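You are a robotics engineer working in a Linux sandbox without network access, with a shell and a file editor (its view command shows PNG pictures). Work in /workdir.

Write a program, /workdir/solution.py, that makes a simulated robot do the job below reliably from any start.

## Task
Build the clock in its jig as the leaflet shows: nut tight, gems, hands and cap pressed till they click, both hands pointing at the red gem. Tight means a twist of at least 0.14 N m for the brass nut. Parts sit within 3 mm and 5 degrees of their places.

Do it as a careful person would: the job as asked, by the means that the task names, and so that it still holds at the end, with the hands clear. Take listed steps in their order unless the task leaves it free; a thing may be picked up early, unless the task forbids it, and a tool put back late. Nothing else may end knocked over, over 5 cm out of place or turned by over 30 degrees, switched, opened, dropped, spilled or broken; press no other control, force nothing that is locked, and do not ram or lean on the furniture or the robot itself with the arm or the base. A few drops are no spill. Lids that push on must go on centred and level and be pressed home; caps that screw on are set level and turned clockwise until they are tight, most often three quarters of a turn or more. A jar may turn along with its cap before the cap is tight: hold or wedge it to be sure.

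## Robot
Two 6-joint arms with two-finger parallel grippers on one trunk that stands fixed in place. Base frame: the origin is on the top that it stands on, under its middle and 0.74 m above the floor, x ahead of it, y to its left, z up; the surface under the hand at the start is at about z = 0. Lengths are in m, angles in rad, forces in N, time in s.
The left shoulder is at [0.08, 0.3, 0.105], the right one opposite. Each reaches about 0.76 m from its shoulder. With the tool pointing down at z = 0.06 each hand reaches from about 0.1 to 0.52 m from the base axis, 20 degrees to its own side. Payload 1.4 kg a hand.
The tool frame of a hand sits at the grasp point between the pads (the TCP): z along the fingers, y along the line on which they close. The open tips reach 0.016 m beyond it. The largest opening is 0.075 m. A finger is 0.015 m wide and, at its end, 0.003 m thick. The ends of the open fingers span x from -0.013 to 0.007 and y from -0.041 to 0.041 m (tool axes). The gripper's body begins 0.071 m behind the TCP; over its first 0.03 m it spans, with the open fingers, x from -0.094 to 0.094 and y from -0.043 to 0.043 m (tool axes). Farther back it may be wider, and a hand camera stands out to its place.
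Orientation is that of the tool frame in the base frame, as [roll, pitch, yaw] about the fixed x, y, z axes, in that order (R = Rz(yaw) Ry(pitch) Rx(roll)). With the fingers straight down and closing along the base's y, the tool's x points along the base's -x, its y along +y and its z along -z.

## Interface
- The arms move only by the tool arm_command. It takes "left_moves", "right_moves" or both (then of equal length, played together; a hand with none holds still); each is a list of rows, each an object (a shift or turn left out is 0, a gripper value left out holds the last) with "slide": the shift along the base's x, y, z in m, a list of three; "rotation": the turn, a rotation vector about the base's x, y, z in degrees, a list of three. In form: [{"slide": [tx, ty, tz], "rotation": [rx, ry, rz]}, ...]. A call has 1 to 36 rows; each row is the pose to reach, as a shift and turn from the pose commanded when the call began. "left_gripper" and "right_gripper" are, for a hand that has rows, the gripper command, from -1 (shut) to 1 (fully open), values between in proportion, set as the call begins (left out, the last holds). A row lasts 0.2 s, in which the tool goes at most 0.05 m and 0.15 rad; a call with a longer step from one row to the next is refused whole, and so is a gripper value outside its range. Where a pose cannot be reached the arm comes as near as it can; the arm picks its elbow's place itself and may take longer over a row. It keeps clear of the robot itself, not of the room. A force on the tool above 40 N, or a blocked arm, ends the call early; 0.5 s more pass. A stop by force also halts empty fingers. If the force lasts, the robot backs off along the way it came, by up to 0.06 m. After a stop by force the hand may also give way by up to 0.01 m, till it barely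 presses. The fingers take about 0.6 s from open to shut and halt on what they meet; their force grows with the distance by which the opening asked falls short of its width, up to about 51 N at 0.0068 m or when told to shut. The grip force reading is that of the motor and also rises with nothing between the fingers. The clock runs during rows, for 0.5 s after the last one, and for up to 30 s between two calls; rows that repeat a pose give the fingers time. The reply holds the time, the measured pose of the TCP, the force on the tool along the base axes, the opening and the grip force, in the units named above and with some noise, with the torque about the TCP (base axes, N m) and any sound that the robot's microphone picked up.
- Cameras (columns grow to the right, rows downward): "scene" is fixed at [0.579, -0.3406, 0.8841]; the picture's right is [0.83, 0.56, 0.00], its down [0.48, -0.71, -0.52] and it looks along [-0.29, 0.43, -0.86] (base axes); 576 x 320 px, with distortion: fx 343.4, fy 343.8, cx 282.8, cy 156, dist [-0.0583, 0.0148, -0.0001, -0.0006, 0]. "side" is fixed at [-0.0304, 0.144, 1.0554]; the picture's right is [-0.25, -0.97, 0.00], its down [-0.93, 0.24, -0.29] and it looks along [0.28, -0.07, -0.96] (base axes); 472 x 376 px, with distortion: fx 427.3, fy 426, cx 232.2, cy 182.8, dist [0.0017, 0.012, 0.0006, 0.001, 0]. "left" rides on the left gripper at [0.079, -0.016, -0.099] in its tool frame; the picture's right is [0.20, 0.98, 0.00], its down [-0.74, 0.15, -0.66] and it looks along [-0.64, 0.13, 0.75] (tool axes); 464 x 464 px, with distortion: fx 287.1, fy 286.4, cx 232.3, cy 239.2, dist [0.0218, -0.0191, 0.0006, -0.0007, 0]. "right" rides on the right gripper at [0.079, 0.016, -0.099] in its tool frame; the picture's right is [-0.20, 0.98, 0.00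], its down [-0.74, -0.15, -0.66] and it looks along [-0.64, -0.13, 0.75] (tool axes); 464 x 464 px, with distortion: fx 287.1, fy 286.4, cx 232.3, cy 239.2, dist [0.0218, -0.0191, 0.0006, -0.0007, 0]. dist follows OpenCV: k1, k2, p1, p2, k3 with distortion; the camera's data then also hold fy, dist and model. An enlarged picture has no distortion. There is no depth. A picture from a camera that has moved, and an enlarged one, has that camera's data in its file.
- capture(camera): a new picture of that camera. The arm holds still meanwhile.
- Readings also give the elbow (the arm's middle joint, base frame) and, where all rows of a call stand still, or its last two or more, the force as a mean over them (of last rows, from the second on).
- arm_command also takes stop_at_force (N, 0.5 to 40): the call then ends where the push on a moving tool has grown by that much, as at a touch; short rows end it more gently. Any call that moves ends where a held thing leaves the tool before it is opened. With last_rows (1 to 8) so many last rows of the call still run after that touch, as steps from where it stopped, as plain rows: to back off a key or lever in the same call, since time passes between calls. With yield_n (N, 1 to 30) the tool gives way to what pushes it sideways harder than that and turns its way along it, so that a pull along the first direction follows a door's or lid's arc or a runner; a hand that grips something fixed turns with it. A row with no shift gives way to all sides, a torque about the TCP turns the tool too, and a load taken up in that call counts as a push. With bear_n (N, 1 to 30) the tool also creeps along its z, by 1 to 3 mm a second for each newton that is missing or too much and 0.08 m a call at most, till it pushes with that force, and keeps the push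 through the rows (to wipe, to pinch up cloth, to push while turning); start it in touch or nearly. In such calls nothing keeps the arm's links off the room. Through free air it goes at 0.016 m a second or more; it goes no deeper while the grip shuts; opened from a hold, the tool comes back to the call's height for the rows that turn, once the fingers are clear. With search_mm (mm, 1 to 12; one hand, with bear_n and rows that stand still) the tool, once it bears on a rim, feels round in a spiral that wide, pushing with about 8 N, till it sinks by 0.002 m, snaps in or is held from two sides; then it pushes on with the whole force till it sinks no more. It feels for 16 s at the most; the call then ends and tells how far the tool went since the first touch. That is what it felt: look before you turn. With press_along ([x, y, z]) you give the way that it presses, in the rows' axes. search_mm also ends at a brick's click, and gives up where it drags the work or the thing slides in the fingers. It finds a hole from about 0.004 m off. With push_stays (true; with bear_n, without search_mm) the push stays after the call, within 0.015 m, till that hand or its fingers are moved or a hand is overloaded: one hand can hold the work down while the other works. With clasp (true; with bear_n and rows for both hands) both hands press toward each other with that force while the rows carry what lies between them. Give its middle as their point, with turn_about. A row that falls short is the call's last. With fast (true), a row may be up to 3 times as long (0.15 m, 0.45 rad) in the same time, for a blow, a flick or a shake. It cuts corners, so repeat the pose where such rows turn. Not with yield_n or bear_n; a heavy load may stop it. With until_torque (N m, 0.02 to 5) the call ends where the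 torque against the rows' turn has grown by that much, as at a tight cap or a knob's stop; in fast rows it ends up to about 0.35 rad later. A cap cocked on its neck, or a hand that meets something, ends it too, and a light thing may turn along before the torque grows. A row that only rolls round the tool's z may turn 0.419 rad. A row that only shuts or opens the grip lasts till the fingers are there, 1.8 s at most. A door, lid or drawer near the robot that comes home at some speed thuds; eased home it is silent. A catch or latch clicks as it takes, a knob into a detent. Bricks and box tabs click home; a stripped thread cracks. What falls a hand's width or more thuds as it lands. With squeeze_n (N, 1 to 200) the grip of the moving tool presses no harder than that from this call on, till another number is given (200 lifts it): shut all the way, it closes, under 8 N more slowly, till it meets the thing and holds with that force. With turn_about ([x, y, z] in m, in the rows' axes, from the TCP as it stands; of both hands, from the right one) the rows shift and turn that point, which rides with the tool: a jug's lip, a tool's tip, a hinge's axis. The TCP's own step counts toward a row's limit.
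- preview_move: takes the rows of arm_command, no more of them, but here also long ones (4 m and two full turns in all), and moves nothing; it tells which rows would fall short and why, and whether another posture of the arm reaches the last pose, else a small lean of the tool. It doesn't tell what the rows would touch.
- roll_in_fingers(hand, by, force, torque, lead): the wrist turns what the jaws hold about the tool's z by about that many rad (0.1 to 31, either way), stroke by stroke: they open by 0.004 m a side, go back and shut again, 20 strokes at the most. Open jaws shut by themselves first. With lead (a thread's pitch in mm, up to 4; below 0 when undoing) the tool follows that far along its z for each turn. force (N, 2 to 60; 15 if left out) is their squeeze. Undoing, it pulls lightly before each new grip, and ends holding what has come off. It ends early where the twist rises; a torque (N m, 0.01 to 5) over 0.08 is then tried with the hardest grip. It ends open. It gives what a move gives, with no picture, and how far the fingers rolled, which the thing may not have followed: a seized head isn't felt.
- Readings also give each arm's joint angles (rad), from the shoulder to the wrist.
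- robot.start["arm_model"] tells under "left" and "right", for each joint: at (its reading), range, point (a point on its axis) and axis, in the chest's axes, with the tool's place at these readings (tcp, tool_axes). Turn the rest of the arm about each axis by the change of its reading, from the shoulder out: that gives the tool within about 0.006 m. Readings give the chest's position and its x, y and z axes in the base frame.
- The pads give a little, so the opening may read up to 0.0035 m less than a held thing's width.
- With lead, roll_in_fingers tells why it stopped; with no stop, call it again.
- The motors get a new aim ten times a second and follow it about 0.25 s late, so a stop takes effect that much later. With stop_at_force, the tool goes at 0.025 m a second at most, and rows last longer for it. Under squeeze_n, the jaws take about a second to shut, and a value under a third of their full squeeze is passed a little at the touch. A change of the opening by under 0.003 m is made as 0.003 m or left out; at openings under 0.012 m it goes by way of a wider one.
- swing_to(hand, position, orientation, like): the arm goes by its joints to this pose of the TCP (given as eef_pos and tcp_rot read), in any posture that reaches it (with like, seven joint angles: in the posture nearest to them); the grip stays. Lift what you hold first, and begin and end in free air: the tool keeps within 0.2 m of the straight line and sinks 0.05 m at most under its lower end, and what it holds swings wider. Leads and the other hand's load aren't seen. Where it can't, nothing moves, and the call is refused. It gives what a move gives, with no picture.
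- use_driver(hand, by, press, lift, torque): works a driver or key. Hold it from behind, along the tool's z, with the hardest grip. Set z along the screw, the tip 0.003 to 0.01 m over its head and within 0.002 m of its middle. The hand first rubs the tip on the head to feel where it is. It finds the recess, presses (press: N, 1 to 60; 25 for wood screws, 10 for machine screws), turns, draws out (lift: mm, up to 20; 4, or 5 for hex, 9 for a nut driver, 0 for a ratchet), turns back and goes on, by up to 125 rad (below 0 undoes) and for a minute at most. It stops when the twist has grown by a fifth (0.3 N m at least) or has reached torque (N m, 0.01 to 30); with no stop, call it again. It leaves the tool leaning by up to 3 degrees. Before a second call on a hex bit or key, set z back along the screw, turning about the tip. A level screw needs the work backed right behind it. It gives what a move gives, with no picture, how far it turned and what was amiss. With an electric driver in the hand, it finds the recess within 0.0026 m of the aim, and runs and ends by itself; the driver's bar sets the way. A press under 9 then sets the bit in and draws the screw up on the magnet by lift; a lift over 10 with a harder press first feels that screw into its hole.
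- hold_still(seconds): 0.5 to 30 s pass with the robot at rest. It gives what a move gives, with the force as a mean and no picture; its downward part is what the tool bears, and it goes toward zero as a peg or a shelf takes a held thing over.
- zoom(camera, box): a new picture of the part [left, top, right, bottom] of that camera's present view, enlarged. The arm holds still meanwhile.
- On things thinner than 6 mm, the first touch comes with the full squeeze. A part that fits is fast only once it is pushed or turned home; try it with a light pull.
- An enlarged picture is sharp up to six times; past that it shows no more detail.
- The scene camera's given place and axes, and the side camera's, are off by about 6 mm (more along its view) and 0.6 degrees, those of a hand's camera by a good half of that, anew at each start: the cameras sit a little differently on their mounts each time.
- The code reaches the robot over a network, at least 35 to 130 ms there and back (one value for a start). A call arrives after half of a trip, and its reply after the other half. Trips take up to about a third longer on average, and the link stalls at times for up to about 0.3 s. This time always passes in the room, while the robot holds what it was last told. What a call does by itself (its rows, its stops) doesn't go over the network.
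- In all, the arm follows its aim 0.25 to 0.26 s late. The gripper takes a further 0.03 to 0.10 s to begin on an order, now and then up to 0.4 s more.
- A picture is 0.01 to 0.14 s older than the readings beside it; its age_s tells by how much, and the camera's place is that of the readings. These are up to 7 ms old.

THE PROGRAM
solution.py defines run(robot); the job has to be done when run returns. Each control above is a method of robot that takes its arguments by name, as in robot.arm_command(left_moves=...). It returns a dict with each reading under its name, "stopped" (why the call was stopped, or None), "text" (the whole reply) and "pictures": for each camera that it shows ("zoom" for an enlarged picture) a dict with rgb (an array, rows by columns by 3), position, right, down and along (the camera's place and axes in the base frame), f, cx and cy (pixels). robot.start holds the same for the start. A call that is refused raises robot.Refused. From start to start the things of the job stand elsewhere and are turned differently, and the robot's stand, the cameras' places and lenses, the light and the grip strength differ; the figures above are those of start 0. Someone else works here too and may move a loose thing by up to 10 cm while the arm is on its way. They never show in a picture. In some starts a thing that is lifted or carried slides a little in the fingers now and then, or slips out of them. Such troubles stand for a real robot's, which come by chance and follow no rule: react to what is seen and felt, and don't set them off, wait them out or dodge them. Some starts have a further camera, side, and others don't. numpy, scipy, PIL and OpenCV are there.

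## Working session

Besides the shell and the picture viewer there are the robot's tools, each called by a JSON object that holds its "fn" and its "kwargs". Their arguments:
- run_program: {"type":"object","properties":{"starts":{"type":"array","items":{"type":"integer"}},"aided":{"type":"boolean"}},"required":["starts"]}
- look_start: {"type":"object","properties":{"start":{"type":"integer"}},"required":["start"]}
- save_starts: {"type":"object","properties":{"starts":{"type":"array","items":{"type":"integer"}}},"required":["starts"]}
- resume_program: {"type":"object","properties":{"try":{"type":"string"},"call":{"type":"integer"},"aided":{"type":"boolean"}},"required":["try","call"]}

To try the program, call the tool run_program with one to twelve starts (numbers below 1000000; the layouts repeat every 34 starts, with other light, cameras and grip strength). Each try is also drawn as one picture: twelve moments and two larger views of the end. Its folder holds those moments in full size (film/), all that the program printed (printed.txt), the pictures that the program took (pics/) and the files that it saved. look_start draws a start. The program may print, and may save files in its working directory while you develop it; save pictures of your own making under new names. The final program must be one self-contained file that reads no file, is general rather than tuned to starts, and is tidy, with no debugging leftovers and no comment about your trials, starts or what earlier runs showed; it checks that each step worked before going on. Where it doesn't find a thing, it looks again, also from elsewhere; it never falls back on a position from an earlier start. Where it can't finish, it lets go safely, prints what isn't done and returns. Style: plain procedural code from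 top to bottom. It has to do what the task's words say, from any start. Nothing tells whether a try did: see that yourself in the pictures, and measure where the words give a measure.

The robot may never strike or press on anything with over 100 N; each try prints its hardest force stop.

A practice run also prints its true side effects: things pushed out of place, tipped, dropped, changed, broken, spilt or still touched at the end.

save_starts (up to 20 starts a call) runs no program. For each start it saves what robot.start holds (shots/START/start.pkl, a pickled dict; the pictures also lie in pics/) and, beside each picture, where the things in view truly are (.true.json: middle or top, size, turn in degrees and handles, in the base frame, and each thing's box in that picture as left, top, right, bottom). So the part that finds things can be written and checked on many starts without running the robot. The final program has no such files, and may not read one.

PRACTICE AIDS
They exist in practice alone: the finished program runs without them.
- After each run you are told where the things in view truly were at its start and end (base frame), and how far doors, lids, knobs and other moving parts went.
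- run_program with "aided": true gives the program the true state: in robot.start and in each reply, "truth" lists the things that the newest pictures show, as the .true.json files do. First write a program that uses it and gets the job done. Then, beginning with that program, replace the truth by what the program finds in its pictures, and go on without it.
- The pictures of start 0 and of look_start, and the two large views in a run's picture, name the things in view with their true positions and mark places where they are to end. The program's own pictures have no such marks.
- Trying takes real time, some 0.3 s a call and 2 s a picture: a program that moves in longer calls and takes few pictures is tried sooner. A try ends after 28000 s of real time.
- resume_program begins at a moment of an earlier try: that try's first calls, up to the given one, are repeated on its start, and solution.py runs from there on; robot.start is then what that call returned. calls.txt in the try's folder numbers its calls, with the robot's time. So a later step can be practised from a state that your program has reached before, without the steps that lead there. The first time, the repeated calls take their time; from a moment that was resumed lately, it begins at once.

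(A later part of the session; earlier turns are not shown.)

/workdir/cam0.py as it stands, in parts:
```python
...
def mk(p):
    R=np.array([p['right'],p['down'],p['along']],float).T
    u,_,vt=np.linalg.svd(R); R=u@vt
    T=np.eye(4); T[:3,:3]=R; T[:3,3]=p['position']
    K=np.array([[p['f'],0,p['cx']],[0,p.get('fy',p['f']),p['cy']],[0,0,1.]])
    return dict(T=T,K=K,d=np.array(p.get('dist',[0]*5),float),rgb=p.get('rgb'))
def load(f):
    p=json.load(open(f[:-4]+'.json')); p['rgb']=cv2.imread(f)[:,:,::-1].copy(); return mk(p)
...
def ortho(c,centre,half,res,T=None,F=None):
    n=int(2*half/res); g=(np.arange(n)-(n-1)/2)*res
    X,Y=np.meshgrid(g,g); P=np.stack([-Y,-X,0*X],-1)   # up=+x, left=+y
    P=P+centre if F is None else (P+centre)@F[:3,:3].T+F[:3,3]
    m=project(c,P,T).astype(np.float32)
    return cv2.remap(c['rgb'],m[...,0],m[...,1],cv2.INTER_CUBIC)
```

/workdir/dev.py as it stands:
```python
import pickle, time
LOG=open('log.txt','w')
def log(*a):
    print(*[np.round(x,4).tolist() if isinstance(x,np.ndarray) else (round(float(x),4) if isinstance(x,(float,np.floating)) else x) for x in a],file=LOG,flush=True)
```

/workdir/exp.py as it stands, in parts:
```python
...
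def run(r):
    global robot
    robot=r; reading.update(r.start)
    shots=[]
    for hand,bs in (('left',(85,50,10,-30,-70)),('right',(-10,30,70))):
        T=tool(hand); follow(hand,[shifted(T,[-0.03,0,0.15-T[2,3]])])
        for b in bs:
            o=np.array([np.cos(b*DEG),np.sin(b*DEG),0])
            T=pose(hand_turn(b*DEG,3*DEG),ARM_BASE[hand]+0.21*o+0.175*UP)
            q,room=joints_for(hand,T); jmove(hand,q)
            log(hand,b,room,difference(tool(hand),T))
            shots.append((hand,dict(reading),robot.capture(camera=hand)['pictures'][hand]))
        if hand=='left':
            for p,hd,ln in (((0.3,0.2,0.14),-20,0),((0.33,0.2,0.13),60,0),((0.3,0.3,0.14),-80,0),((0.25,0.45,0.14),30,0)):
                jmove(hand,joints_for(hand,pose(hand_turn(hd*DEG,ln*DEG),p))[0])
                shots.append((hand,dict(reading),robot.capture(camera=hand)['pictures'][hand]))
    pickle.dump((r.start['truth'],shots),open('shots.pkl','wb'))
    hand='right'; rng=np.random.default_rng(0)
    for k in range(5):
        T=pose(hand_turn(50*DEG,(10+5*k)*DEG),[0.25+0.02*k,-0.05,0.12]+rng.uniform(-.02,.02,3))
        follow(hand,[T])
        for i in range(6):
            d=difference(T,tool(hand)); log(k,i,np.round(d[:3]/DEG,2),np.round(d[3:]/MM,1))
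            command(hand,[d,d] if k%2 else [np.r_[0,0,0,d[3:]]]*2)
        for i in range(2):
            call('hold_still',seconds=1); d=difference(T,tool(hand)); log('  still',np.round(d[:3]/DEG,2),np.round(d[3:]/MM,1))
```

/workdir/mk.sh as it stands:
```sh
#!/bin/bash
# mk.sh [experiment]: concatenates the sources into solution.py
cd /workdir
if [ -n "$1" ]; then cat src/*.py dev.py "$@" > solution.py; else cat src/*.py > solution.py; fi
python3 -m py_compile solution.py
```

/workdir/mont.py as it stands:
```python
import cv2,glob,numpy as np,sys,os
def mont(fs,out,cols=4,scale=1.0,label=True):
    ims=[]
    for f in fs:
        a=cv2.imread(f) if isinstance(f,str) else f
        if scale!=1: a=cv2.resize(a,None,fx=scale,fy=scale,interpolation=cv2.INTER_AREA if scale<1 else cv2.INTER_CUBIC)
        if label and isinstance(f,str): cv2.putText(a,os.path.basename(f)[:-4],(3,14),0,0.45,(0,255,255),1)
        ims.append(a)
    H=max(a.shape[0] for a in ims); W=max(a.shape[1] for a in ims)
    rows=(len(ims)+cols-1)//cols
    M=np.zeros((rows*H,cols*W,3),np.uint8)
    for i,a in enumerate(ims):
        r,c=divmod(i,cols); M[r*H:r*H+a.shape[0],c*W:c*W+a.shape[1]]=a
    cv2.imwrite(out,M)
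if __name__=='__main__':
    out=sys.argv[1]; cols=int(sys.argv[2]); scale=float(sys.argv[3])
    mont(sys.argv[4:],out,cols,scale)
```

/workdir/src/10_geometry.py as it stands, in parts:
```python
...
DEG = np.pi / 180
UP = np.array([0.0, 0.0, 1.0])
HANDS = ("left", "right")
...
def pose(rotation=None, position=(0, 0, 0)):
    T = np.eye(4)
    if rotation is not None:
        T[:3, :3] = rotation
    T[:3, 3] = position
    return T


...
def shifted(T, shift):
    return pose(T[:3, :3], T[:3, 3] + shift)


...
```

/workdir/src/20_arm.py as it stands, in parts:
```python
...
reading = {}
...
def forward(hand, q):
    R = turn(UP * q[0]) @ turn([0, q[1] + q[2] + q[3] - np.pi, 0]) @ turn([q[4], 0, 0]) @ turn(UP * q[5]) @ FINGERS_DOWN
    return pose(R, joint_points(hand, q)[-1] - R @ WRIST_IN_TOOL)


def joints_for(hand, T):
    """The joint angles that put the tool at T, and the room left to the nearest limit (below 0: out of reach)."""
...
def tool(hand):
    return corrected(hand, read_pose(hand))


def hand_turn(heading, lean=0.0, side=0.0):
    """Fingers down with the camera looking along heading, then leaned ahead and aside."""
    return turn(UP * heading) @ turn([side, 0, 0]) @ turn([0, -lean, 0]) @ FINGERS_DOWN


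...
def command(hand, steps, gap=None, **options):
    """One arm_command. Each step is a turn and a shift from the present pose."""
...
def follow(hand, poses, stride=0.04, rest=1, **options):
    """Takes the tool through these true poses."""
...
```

View /workdir/v/a.png

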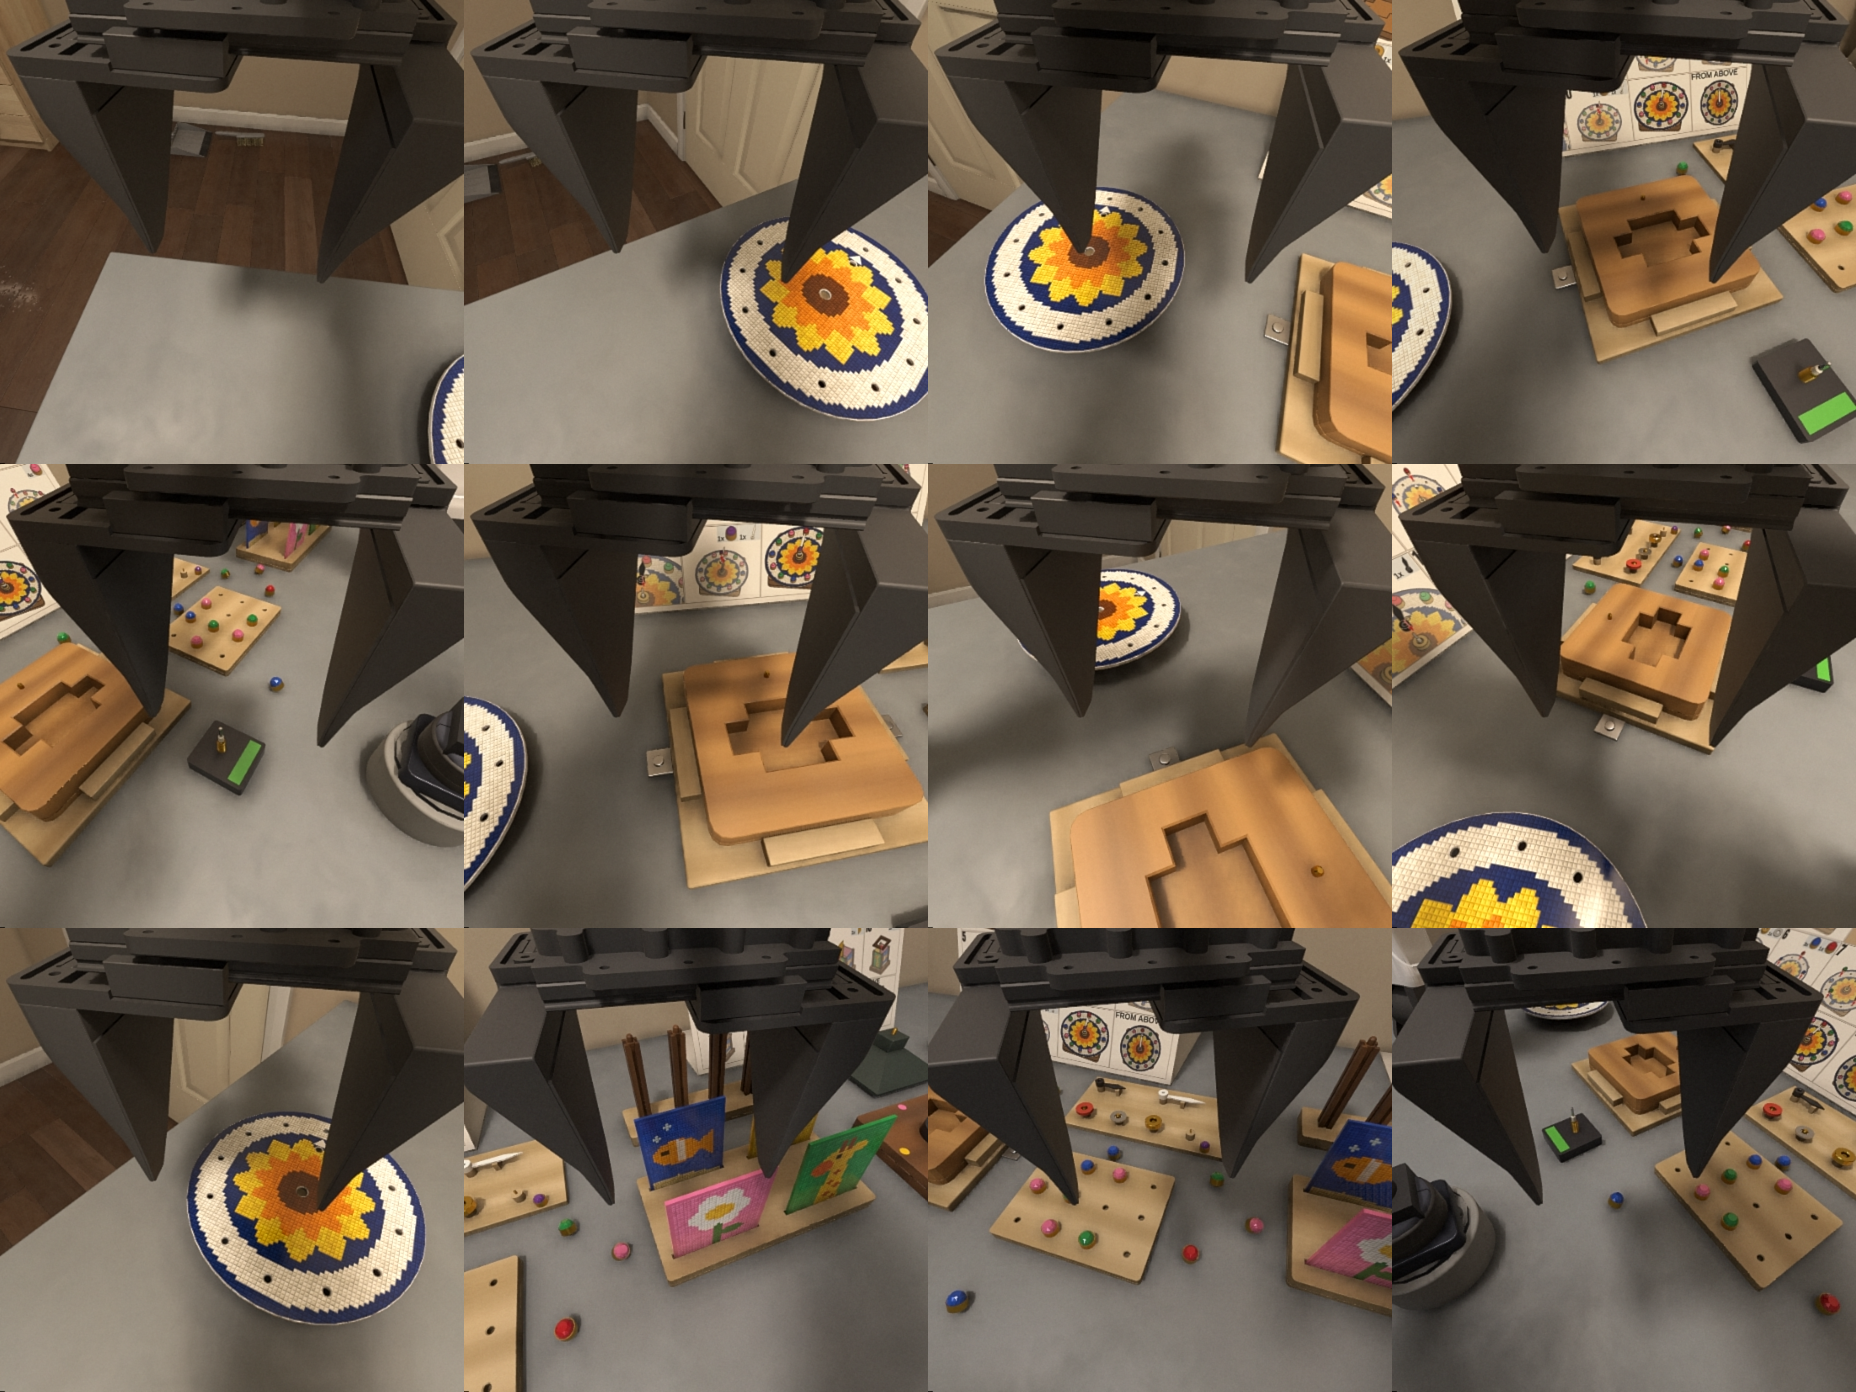

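View /workdir/v/b.png

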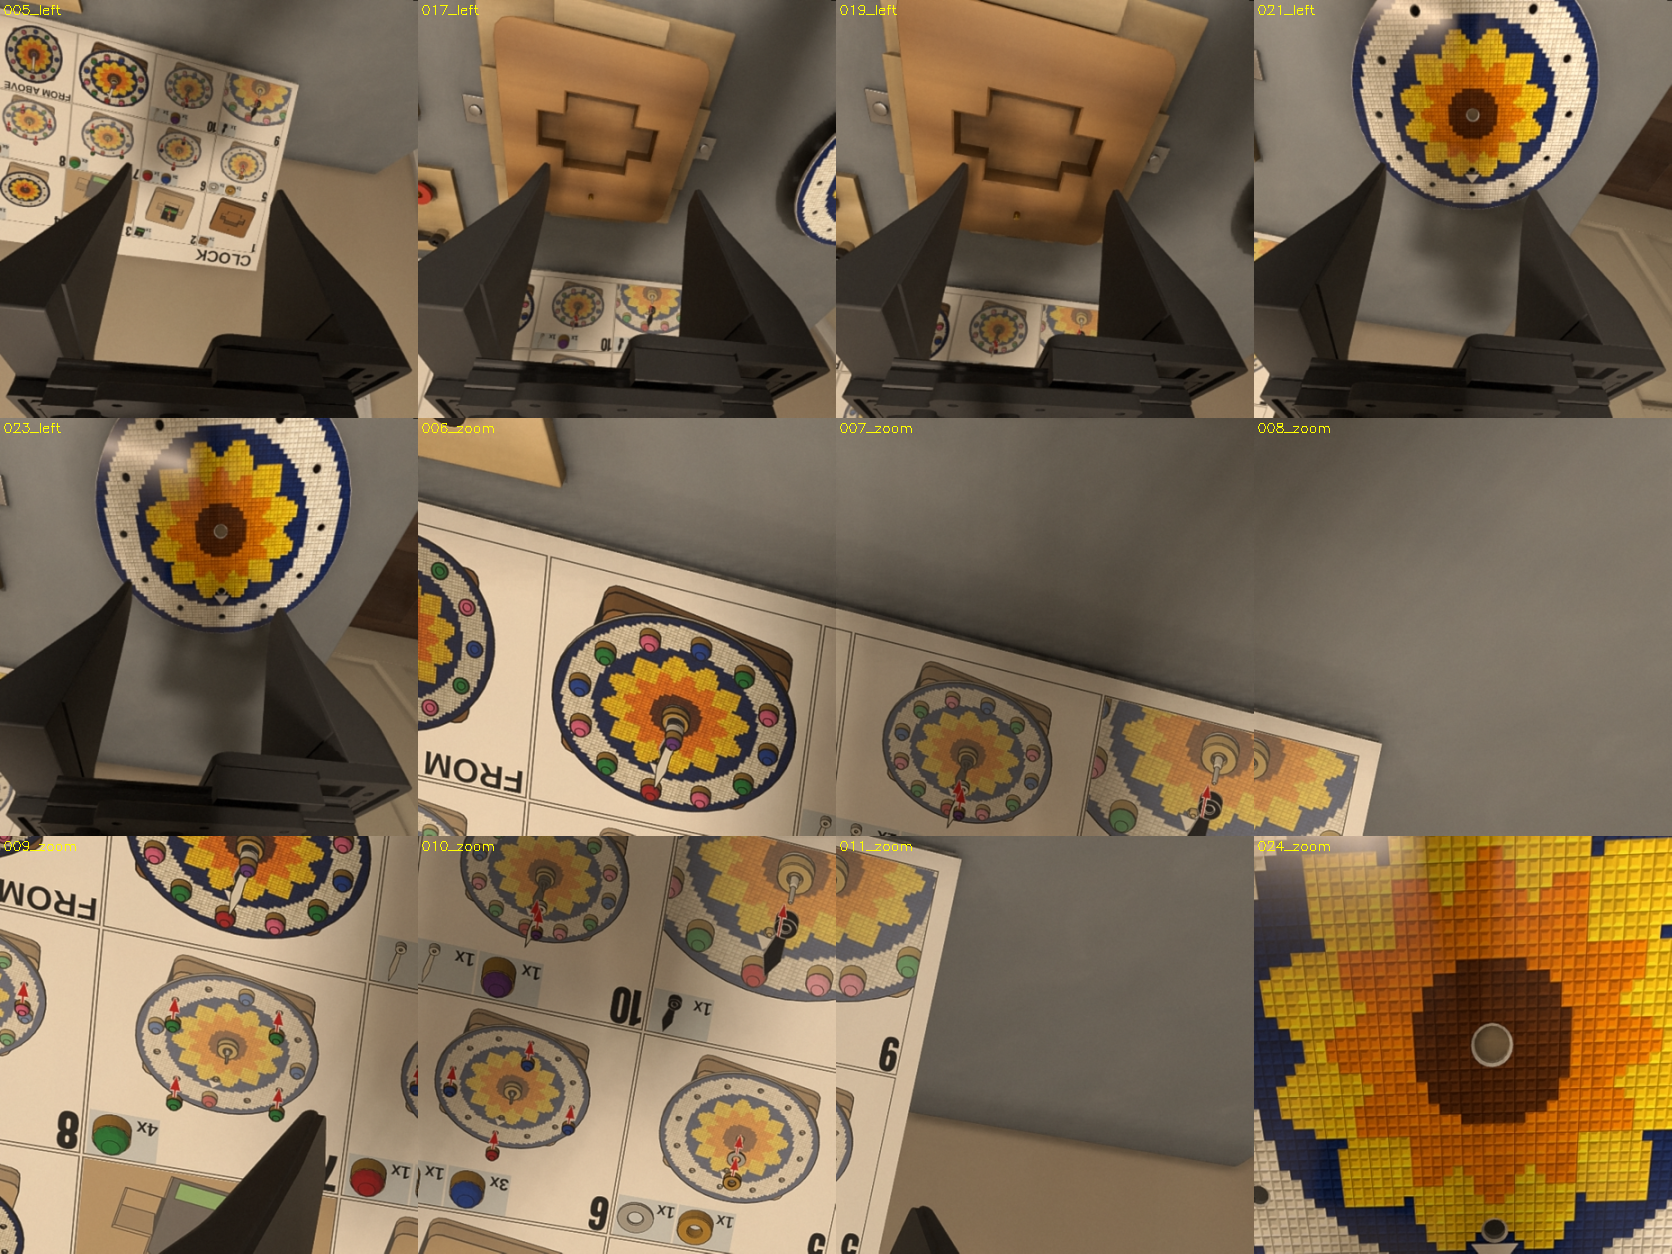

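```bash
cd /workdir && cat > v/orth.py <<'E'
import sys; sys.path.insert(0,'/workdir')
from cam0 import *
from mont import mont
OFF=[0,0,100,100,100,200,200,100,200,0,200,0,0,0,0,200,50,200,0,-100,0,100,50,100,0,100,100,0,50,100,100,50,200,100]
ims=[]
for s in range(34):
    st=pickle.load(open(f'shots/{s}/start.pkl','rb'))
    p=st['pictures']; print(s,np.round(p['scene']['position'],2),round(p['scene']['f']),np.round(p['side']['position'],2) if 'side' in p else '',end=' | ')
    c=mk(p['side'] if 'side' in p else p['scene'])
    im=ortho(c,np.array([.35,OFF[s]/1000-0.0,0]),.5,.0025)[70:330][:,:,::-1].copy()
    cv2.putText(im,str(s),(3,14),0,.5,(0,255,255),1)
    for x in (.53,): cv2.line(im,(0,int(130-(x-.35)/.0025)),(400,int(130-(x-.35)/.0025)),(0,255,0),1)
    for y in (-.3,): cv2.line(im,(int(200-y/.0025),0),(int(200-y/.0025),260),(0,255,0),1)
    ims.append(im)
mont(ims,'v/a.png',5)
E
python3 v/orth.py
```

```text
0 [ 0.58 -0.34  0.88] 343 [-0.03  0.14  1.06] | 1 [-0.1  -0.32  0.89] 336 [ 0.55 -1.05  0.5 ] | 2 [-0.42 -0.52  0.42] 418 [-0.12  0.36  1.07] | 3 [-0.26 -0.43  0.67] 412 [-0.12  1.39  0.53] | 4 [-0.36 -0.43  0.52] 399 [0.18 1.05 0.37] | 5 [-0.07 -0.51  0.76] 392 [-0.02  1.03  0.5 ] | 6 [-0.25 -0.43  0.77] 418 [0.09 1.15 0.51] | 7 [-0.18 -0.37  0.84] 404 [ 0.56 -0.42  0.84] | 8 [-0.24 -0.4   0.79] 418 [0.02 1.1  0.43] | 9 [0.16 1.01 0.46] 418 [-0.64 -0.8   0.56] | 10 [-0.26 -0.56  0.56] 418 [ 0.47 -0.45  0.87] | 11 [ 0.13 -0.75  0.33] 418 [0.43 0.99 0.33] | 12 [ 0.35 -0.75  0.35] 390 [0.07 0.96 0.37] | 13 [-0.28  0.61  0.67] 418 [ 0.08 -0.16  1.01] | 14 [-0.12 -0.41  0.85] 407 [0.32 0.93 0.56] | 15 [-0.12 -0.5   0.76] 401 [-0.11  1.08  0.44] | 16 [-0.09 -0.45  0.82] 387 [-0.1  -1.05  0.49] | 17 [ 0.57 -0.5   0.77] 417 [-0.31 -0.58  0.49] | 18 [-0.38 -0.43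  0.64] 418 [ 0.25 -0.74  0.48] | 19 [ 0.03 -0.85  0.38] 418 [0.08 0.84 0.35] | 20 [-0.3   0.7   0.44] 418 [-0.09  0.08  1.  ] | 21 [-0.26 -0.39  0.65] 396 [0.08 1.06 0.35] | 22 [-0.37 -0.38  0.68] 418 [-0.12 -1.04  0.54] | 23 [-0.26 -0.39  0.68] 371 [-0.03  0.22  1.07] | 24 [-0.23  0.57  0.77] 394 [-0.44 -0.87  0.48] | 25 [-0.07 -0.3   0.85] 351 [0.03 1.03 0.32] | 26 [-0.17 -0.4   0.74] 388 [0.12 0.26 1.09] | 27 [ 0.22 -0.82  0.32] 418 [-0.67  0.97  0.55] | 28 [-0.12 -0.33  0.86] 416 [ 0.12 -0.72  0.34] | 29 [ 0.14 -0.68  0.43] 414 [-0.12  0.29  1.01] | 30 [-0.05 -0.36  0.85] 418 [-0.06  0.27  1.02] | 31 [-0.26 -0.32  0.82] 418 [0.29 1.32 0.37] | 32 [-0.27 -0.65  0.43] 418 [-0.11  1.14  0.43] | 33 [-0.2  -0.28  0.85] 398 [-0.6  -0.67  0.59] | 
```

View /workdir/v/a.png

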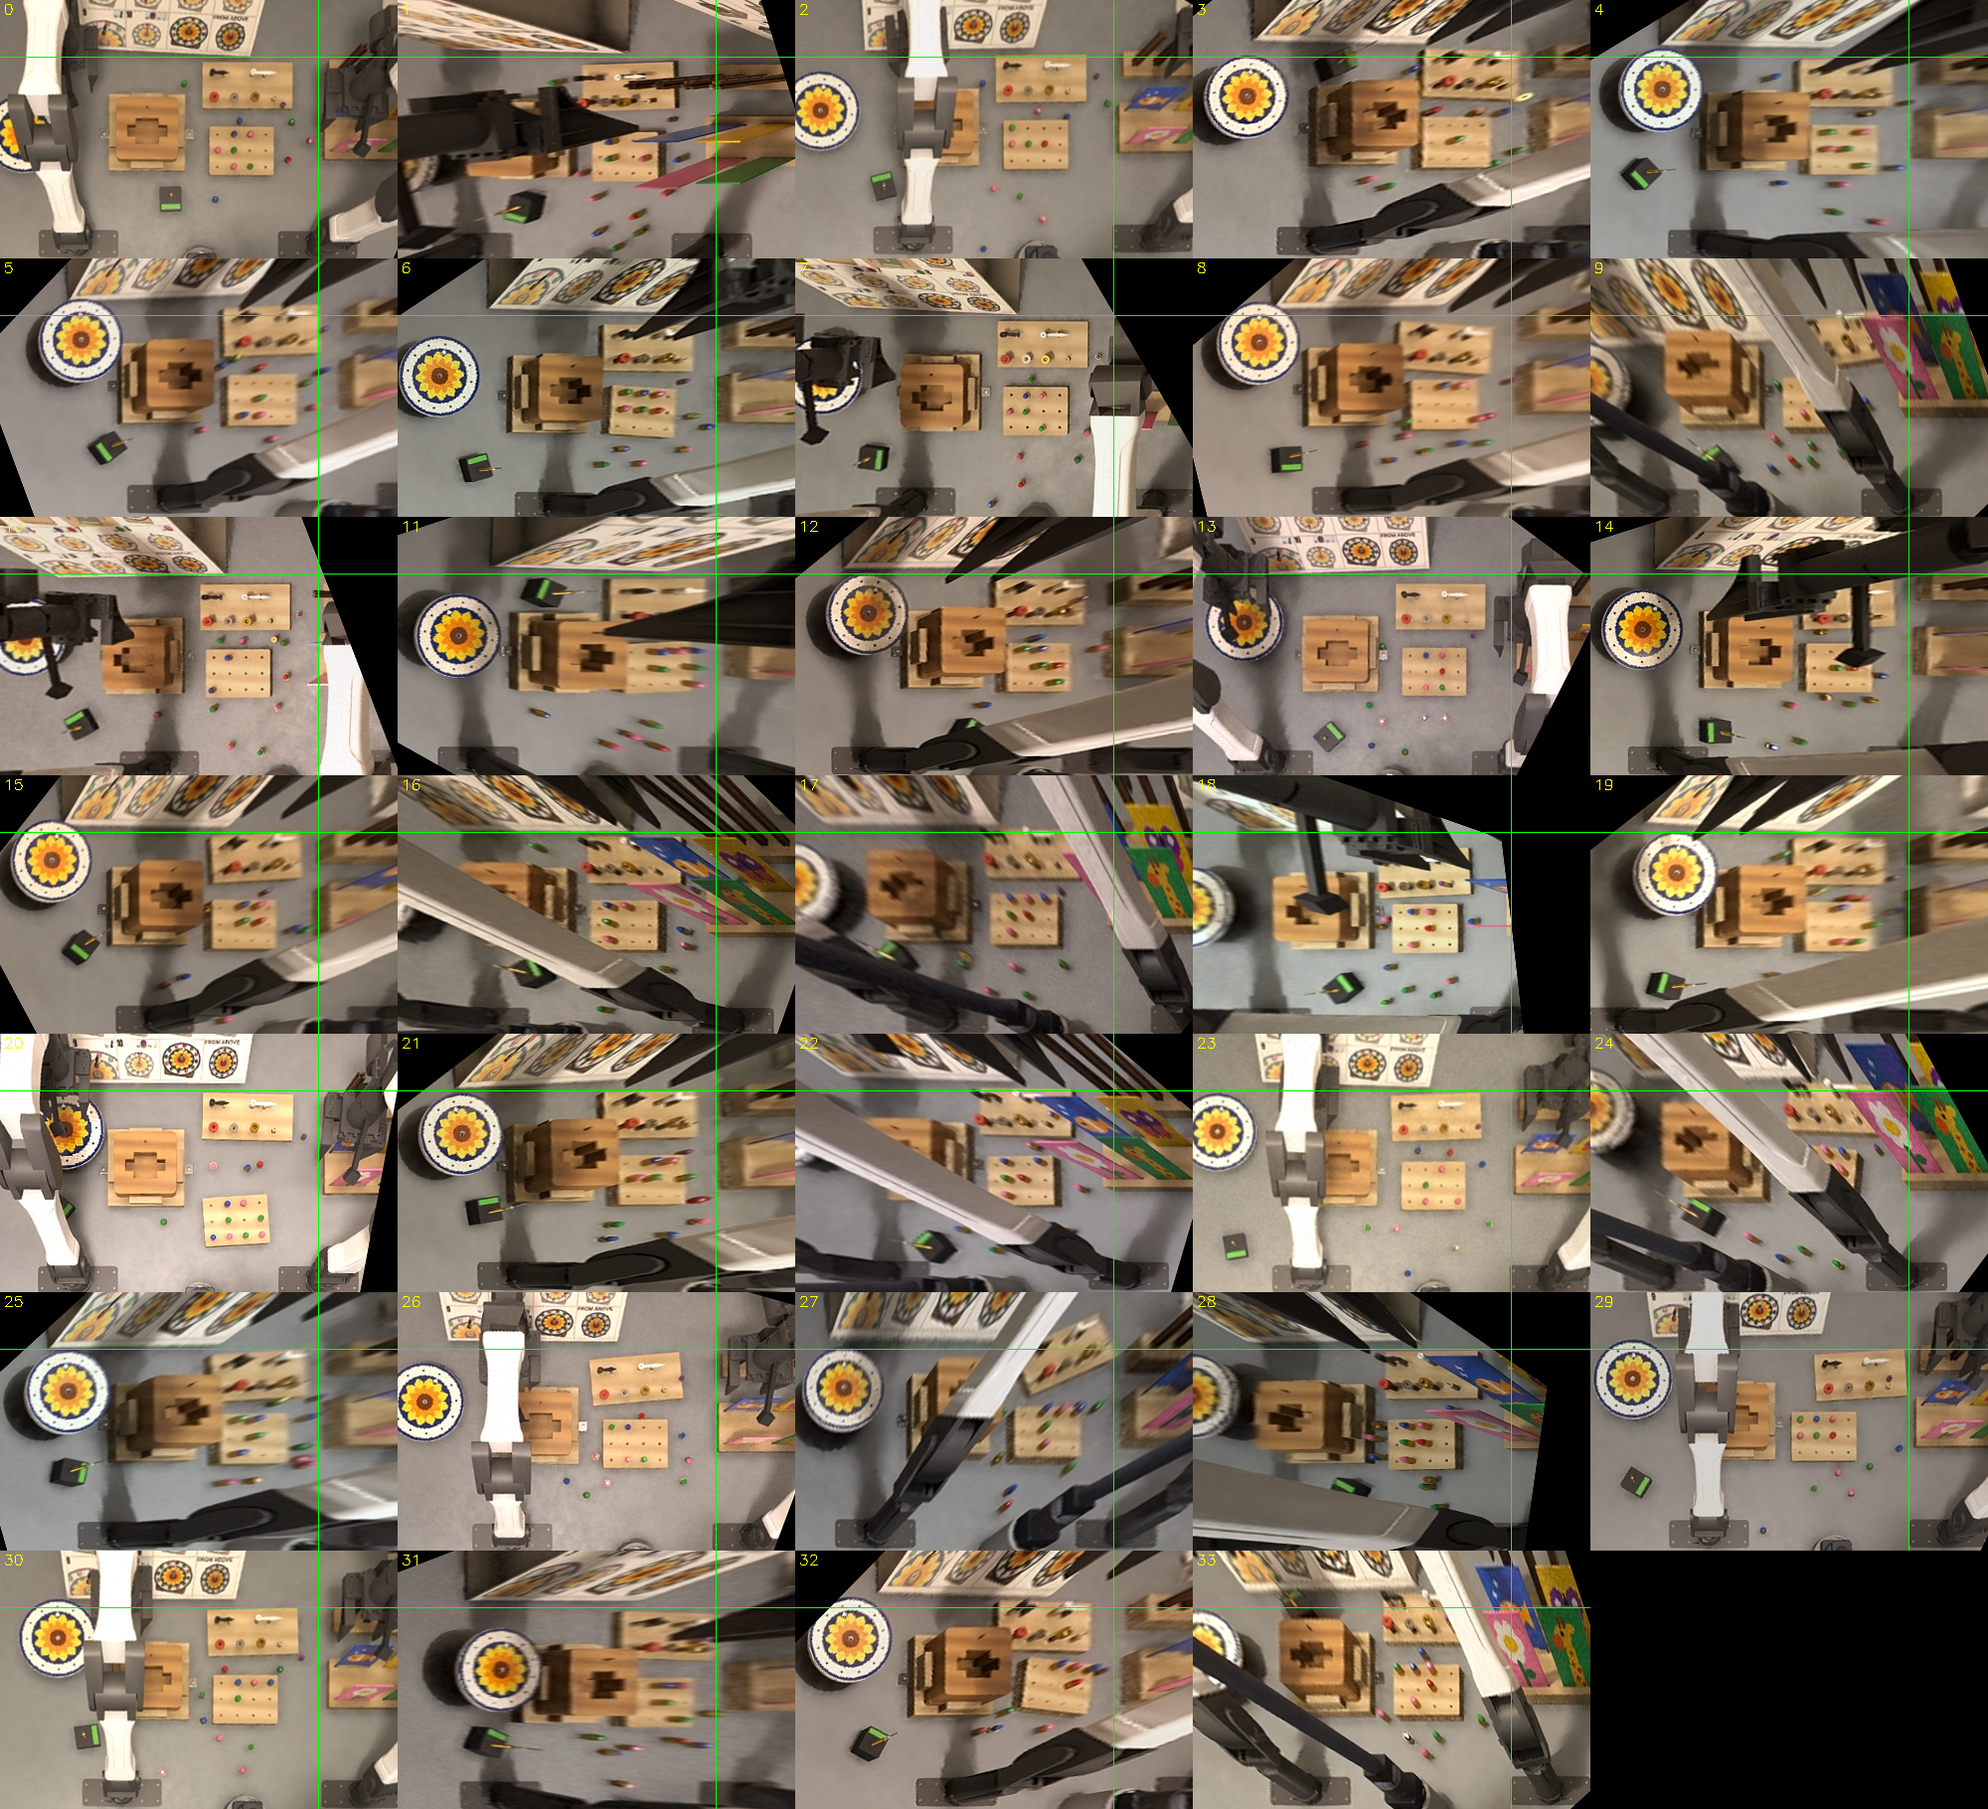

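```bash
cd /workdir
cat > exp.py <<'E'
def jmove(hand,q):
    q0=joints_for(hand,tool(hand))[0]; n=int(np.ceil(np.abs(q-q0).max()/0.1))
    return follow(hand,[forward(hand,q0+(q-q0)*(i+1)/n) for i in range(n)],rest=2)
def go(hand,p,hd,ln):
    T=pose(hand_turn(hd*DEG,ln*DEG),p); q,room=joints_for(hand,T); log(hand,p,hd,ln,room); jmove(hand,q)
shots=[]
def snap(tag,hand,box=None,cam=None):
    cam=cam or hand
    p=robot.capture(camera=cam)['pictures'][cam] if box is None else robot.zoom(camera=cam,box=box)['pictures']['zoom']
    shots.append((tag,cam,dict(reading),p)); return p
def run(r):
    global robot
    robot=r; reading.update(r.start)
    tr={t['name']:t for t in r.start['truth']}
    for hand in HANDS:
        T=tool(hand); follow(hand,[shifted(T,[-0.03,0,0.15-T[2,3]])])
    go('left',(0.2,0.42,0.15),45,0); go('right',(0.2,-0.42,0.15),-45,0)
    # fingers against each other's camera
    go('left',(0.25,0.12,0.15),-10,0); go('right',(0.22,-0.2,0.14),40,0)
    for gap in (0.075,0.04,0.016,0.0):
        for hand in HANDS:
            command(hand,[np.zeros(6)]*4,gap=gap); snap('finger',hand)
            if gap<0.05: snap('fingerz',hand,[150,130,310,290])
    for hand in HANDS: command(hand,[np.zeros(6)]*4,gap=0.075)
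    go('right',(0.2,-0.42,0.15),-45,0)
    jig=np.array([0.336,0.13,0]); m=np.array(tr['clock movement']['centre'])*[1,1,0]
    for hd,ln,back,z in ((-30,0,0.0,0.13),(30,10,0.02,0.12),(-90,10,0.02,0.12),(-30,35,0.06,0.10)):
        go('left',jig-back*np.array([np.cos(hd*DEG),np.sin(hd*DEG),0])+z*UP,hd,ln); snap('base','left')
    for hd,ln,back,z in ((-60,0,0.0,0.10),(-40,30,0.02,0.085)):
        go('left',m-back*np.array([np.cos(hd*DEG),np.sin(hd*DEG),0])+z*UP,hd,ln); snap('mov','left'); snap('movz','left',[120,20,340,240])
    go('left',(0.2,0.42,0.15),45,0)
    for p,hd,ln in (((0.29,-0.1,0.14),40,0),((0.42,-0.1,0.12),25,10),((0.45,-0.13,0.07),25,20),((0.45,-0.06,0.07),40,20),((0.40,-0.07,0.06),30,25)):
        go('right',p,hd,ln); snap('board','right'); snap('boardz','right',[120,20,340,240])
    pickle.dump((r.start['truth'],shots),open('shots.pkl','wb'))
E
./mk.sh exp.py; python3 -c "
import pickle
for t in pickle.load(open('runs/007_start0/shots.pkl','rb'))[0][:4]: print(t)"
```

```text
{'name': 'clock movement', 'centre': [0.172, 0.071, 0.027], 'size': [0.054, 0.06, 0.054], 'yaw': -88.0, 'tilt': 0, 'foot_top_z': [0.0, 0.055]}
{'name': 'rubber washer', 'centre': [0.422, -0.035, 0.02], 'size': [0.024, 0.024, 0.004], 'yaw': -90.0, 'tilt': 0, 'foot_top_z': [0.018, 0.022]}
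{'name': 'clock dial', 'centre': [0.325, 0.429, 0.032], 'size': [0.19, 0.19, 0.004], 'yaw': -76.0, 'tilt': 0, 'foot_top_z': [0.03, 0.034]}
{'name': 'steel washer', 'centre': [0.422, -0.085, 0.019], 'size': [0.022, 0.022, 0.002], 'yaw': -90.0, 'tilt': 0, 'foot_top_z': [0.018, 0.02]}
```

{"fn": "run_program", "kwargs": {"starts": [0,68], "aided": true}}

```text
start 0: the program ran to its end; ended at 72 s after 61 calls; force stops 0; side effects: none; picture: runs/008_start0/film.png
truly, at the start (base frame, m): clock movement middle [0.172, 0.071, 0.027], turned -88.0 degrees; rubber washer middle [0.422, -0.035, 0.02], turned -90.0 degrees; clock dial middle [0.325, 0.429, 0.032], turned -76.0 degrees; steel washer middle [0.422, -0.085, 0.019], turned -90.0 degrees; brass nut middle [0.422, -0.135, 0.022], turned -90.0 degrees; hour hand middle [0.482, -0.048, 0.022], turned 180.0 degrees; minute hand middle [0.482, -0.158, 0.022], turned -180.0 degrees; centre cap middle [0.407, -0.207, 0.014], turned -137.0 degrees; green gem middle [0.292, -0.085, 0.017], turned -90.0 degrees; pink gem middle [0.332, -0.125, 0.017], turned -90.0 degrees; blue gem middle [0.171, -0.041, 0.008], turned 39.0 degrees; green gem middle [0.365, -0.231, 0.008], turned 16.0 degrees; pink gem middle [0.319, -0.276, 0.008], turned -114.0 degrees; blue gem middle [0.332, -0.085, 0.017], turned -90.0 degrees; green gem middle [0.252, -0.125, 0.017], turned -90.0 degrees; pink gem middle [0.292, -0.045, 0.017], turned -90.0 degrees
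truly, at the end (base frame, m): clock movement middle [0.148, 0.131, 0.027], turned -87.0 degrees; rubber washer middle [0.422, -0.035, 0.02], turned -90.0 degrees; clock dial middle [0.325, 0.429, 0.032], turned -76.0 degrees; steel washer middle [0.422, -0.085, 0.019], turned -90.0 degrees; brass nut middle [0.422, -0.135, 0.022], turned -90.0 degrees; hour hand middle [0.482, -0.048, 0.022], turned 180.0 degrees; minute hand middle [0.482, -0.158, 0.022], turned -180.0 degrees; centre cap middle [0.407, -0.207, 0.014], turned -137.0 degrees; green gem middle [0.292, -0.085, 0.017], turned -90.0 degrees; pink gem middle [0.332, -0.125, 0.017], turned -90.0 degrees; blue gem middle [0.171, -0.041, 0.008], turned 39.0 degrees; green gem middle [0.365, -0.231, 0.008], turned 16.0 degrees; pink gem middle [0.319, -0.276, 0.008], turned -114.0 degrees; blue gem middle [0.332, -0.085, 0.017], turned -90.0 degrees; green gem middle [0.252, -0.125, 0.017], turned -90.0 degrees; pink gem middle [0.292, -0.045, 0.017], turned -90.0 degrees

start 68: the program ran to its end; ended at 71 s after 61 calls; force stops 0; side effects: none; picture: runs/008_start68/film.png
truly, at the start (base frame, m): clock movement middle [0.172, 0.071, 0.027], turned -88.0 degrees; rubber washer middle [0.422, -0.035, 0.02], turned -90.0 degrees; clock dial middle [0.325, 0.429, 0.032], turned -76.0 degrees; steel washer middle [0.422, -0.085, 0.019], turned -90.0 degrees; brass nut middle [0.422, -0.135, 0.022], turned -90.0 degrees; hour hand middle [0.482, -0.048, 0.022], turned 180.0 degrees; minute hand middle [0.482, -0.158, 0.022], turned -180.0 degrees; centre cap middle [0.407, -0.207, 0.014], turned -137.0 degrees; green gem middle [0.292, -0.085, 0.017], turned -90.0 degrees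; pink gem middle [0.332, -0.125, 0.017], turned -90.0 degrees; blue gem middle [0.171, -0.041, 0.008], turned 39.0 degrees; green gem middle [0.365, -0.231, 0.008], turned 16.0 degrees; pink gem middle [0.319, -0.276, 0.008], turned -114.0 degrees; blue gem middle [0.332, -0.085, 0.017], turned -90.0 degrees; green gem middle [0.252, -0.125, 0.017], turned -90.0 degrees; pink gem middle [0.292, -0.045, 0.017], turned -90.0 degrees
truly, at the end (base frame, m): clock movement middle [0.172, 0.071, 0.027], turned -88.0 degrees; rubber washer middle [0.422, -0.035, 0.02], turned -90.0 degrees; clock dial middle [0.325, 0.429, 0.032], turned -76.0 degrees; steel washer middle [0.422, -0.085, 0.019], turned -90.0 degrees; brass nut middle [0.422, -0.135, 0.022], turned -90.0 degrees; hour hand middle [0.482, -0.048, 0.022], turned 180.0 degrees; minute hand middle [0.482, -0.158, 0.022], turned -180.0 degrees; centre cap middle [0.407, -0.207, 0.014], turned -137.0 degrees; green gem middle [0.292, -0.085, 0.017], turned -90.0 degrees; pink gem middle [0.332, -0.125, 0.017], turned -90.0 degrees; blue gem middle [0.171, -0.041, 0.008], turned 39.0 degrees; green gem middle [0.365, -0.231, 0.008], turned 16.0 degrees; pink gem middle [0.319, -0.276, 0.008], turned -114.0 degrees; blue gem middle [0.332, -0.085, 0.017], turned -90.0 degrees; green gem middle [0.252, -0.125, 0.017], turned -90.0 degrees; pink gem middle [0.292, -0.045, 0.017], turned -90.0 degrees
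```

```bash
cd /workdir && cat > v/show.py <<'E'
import pickle,sys,cv2,numpy as np
sys.path.insert(0,'/workdir')
from mont import mont
T,sh=pickle.load(open(sys.argv[1],'rb'))
idx=eval(sys.argv[2]); ims=[]
for i in idx:
    a=sh[i][-1]['rgb'][::-1,::-1,::-1].copy(); cv2.putText(a,f'{i} {sh[i][0]}',(3,14),0,.5,(0,255,255),1); ims.append(a)
mont(ims,'v/a.png',4,float(sys.argv[3]) if len(sys.argv)>3 else 1)
print(len(sh))
E
python3 v/show.py runs/008_start68/shots.pkl "[0,2,3,6,7,9,11,13,14,15,16,17,18,19,20,21]"
```

```text
32
```

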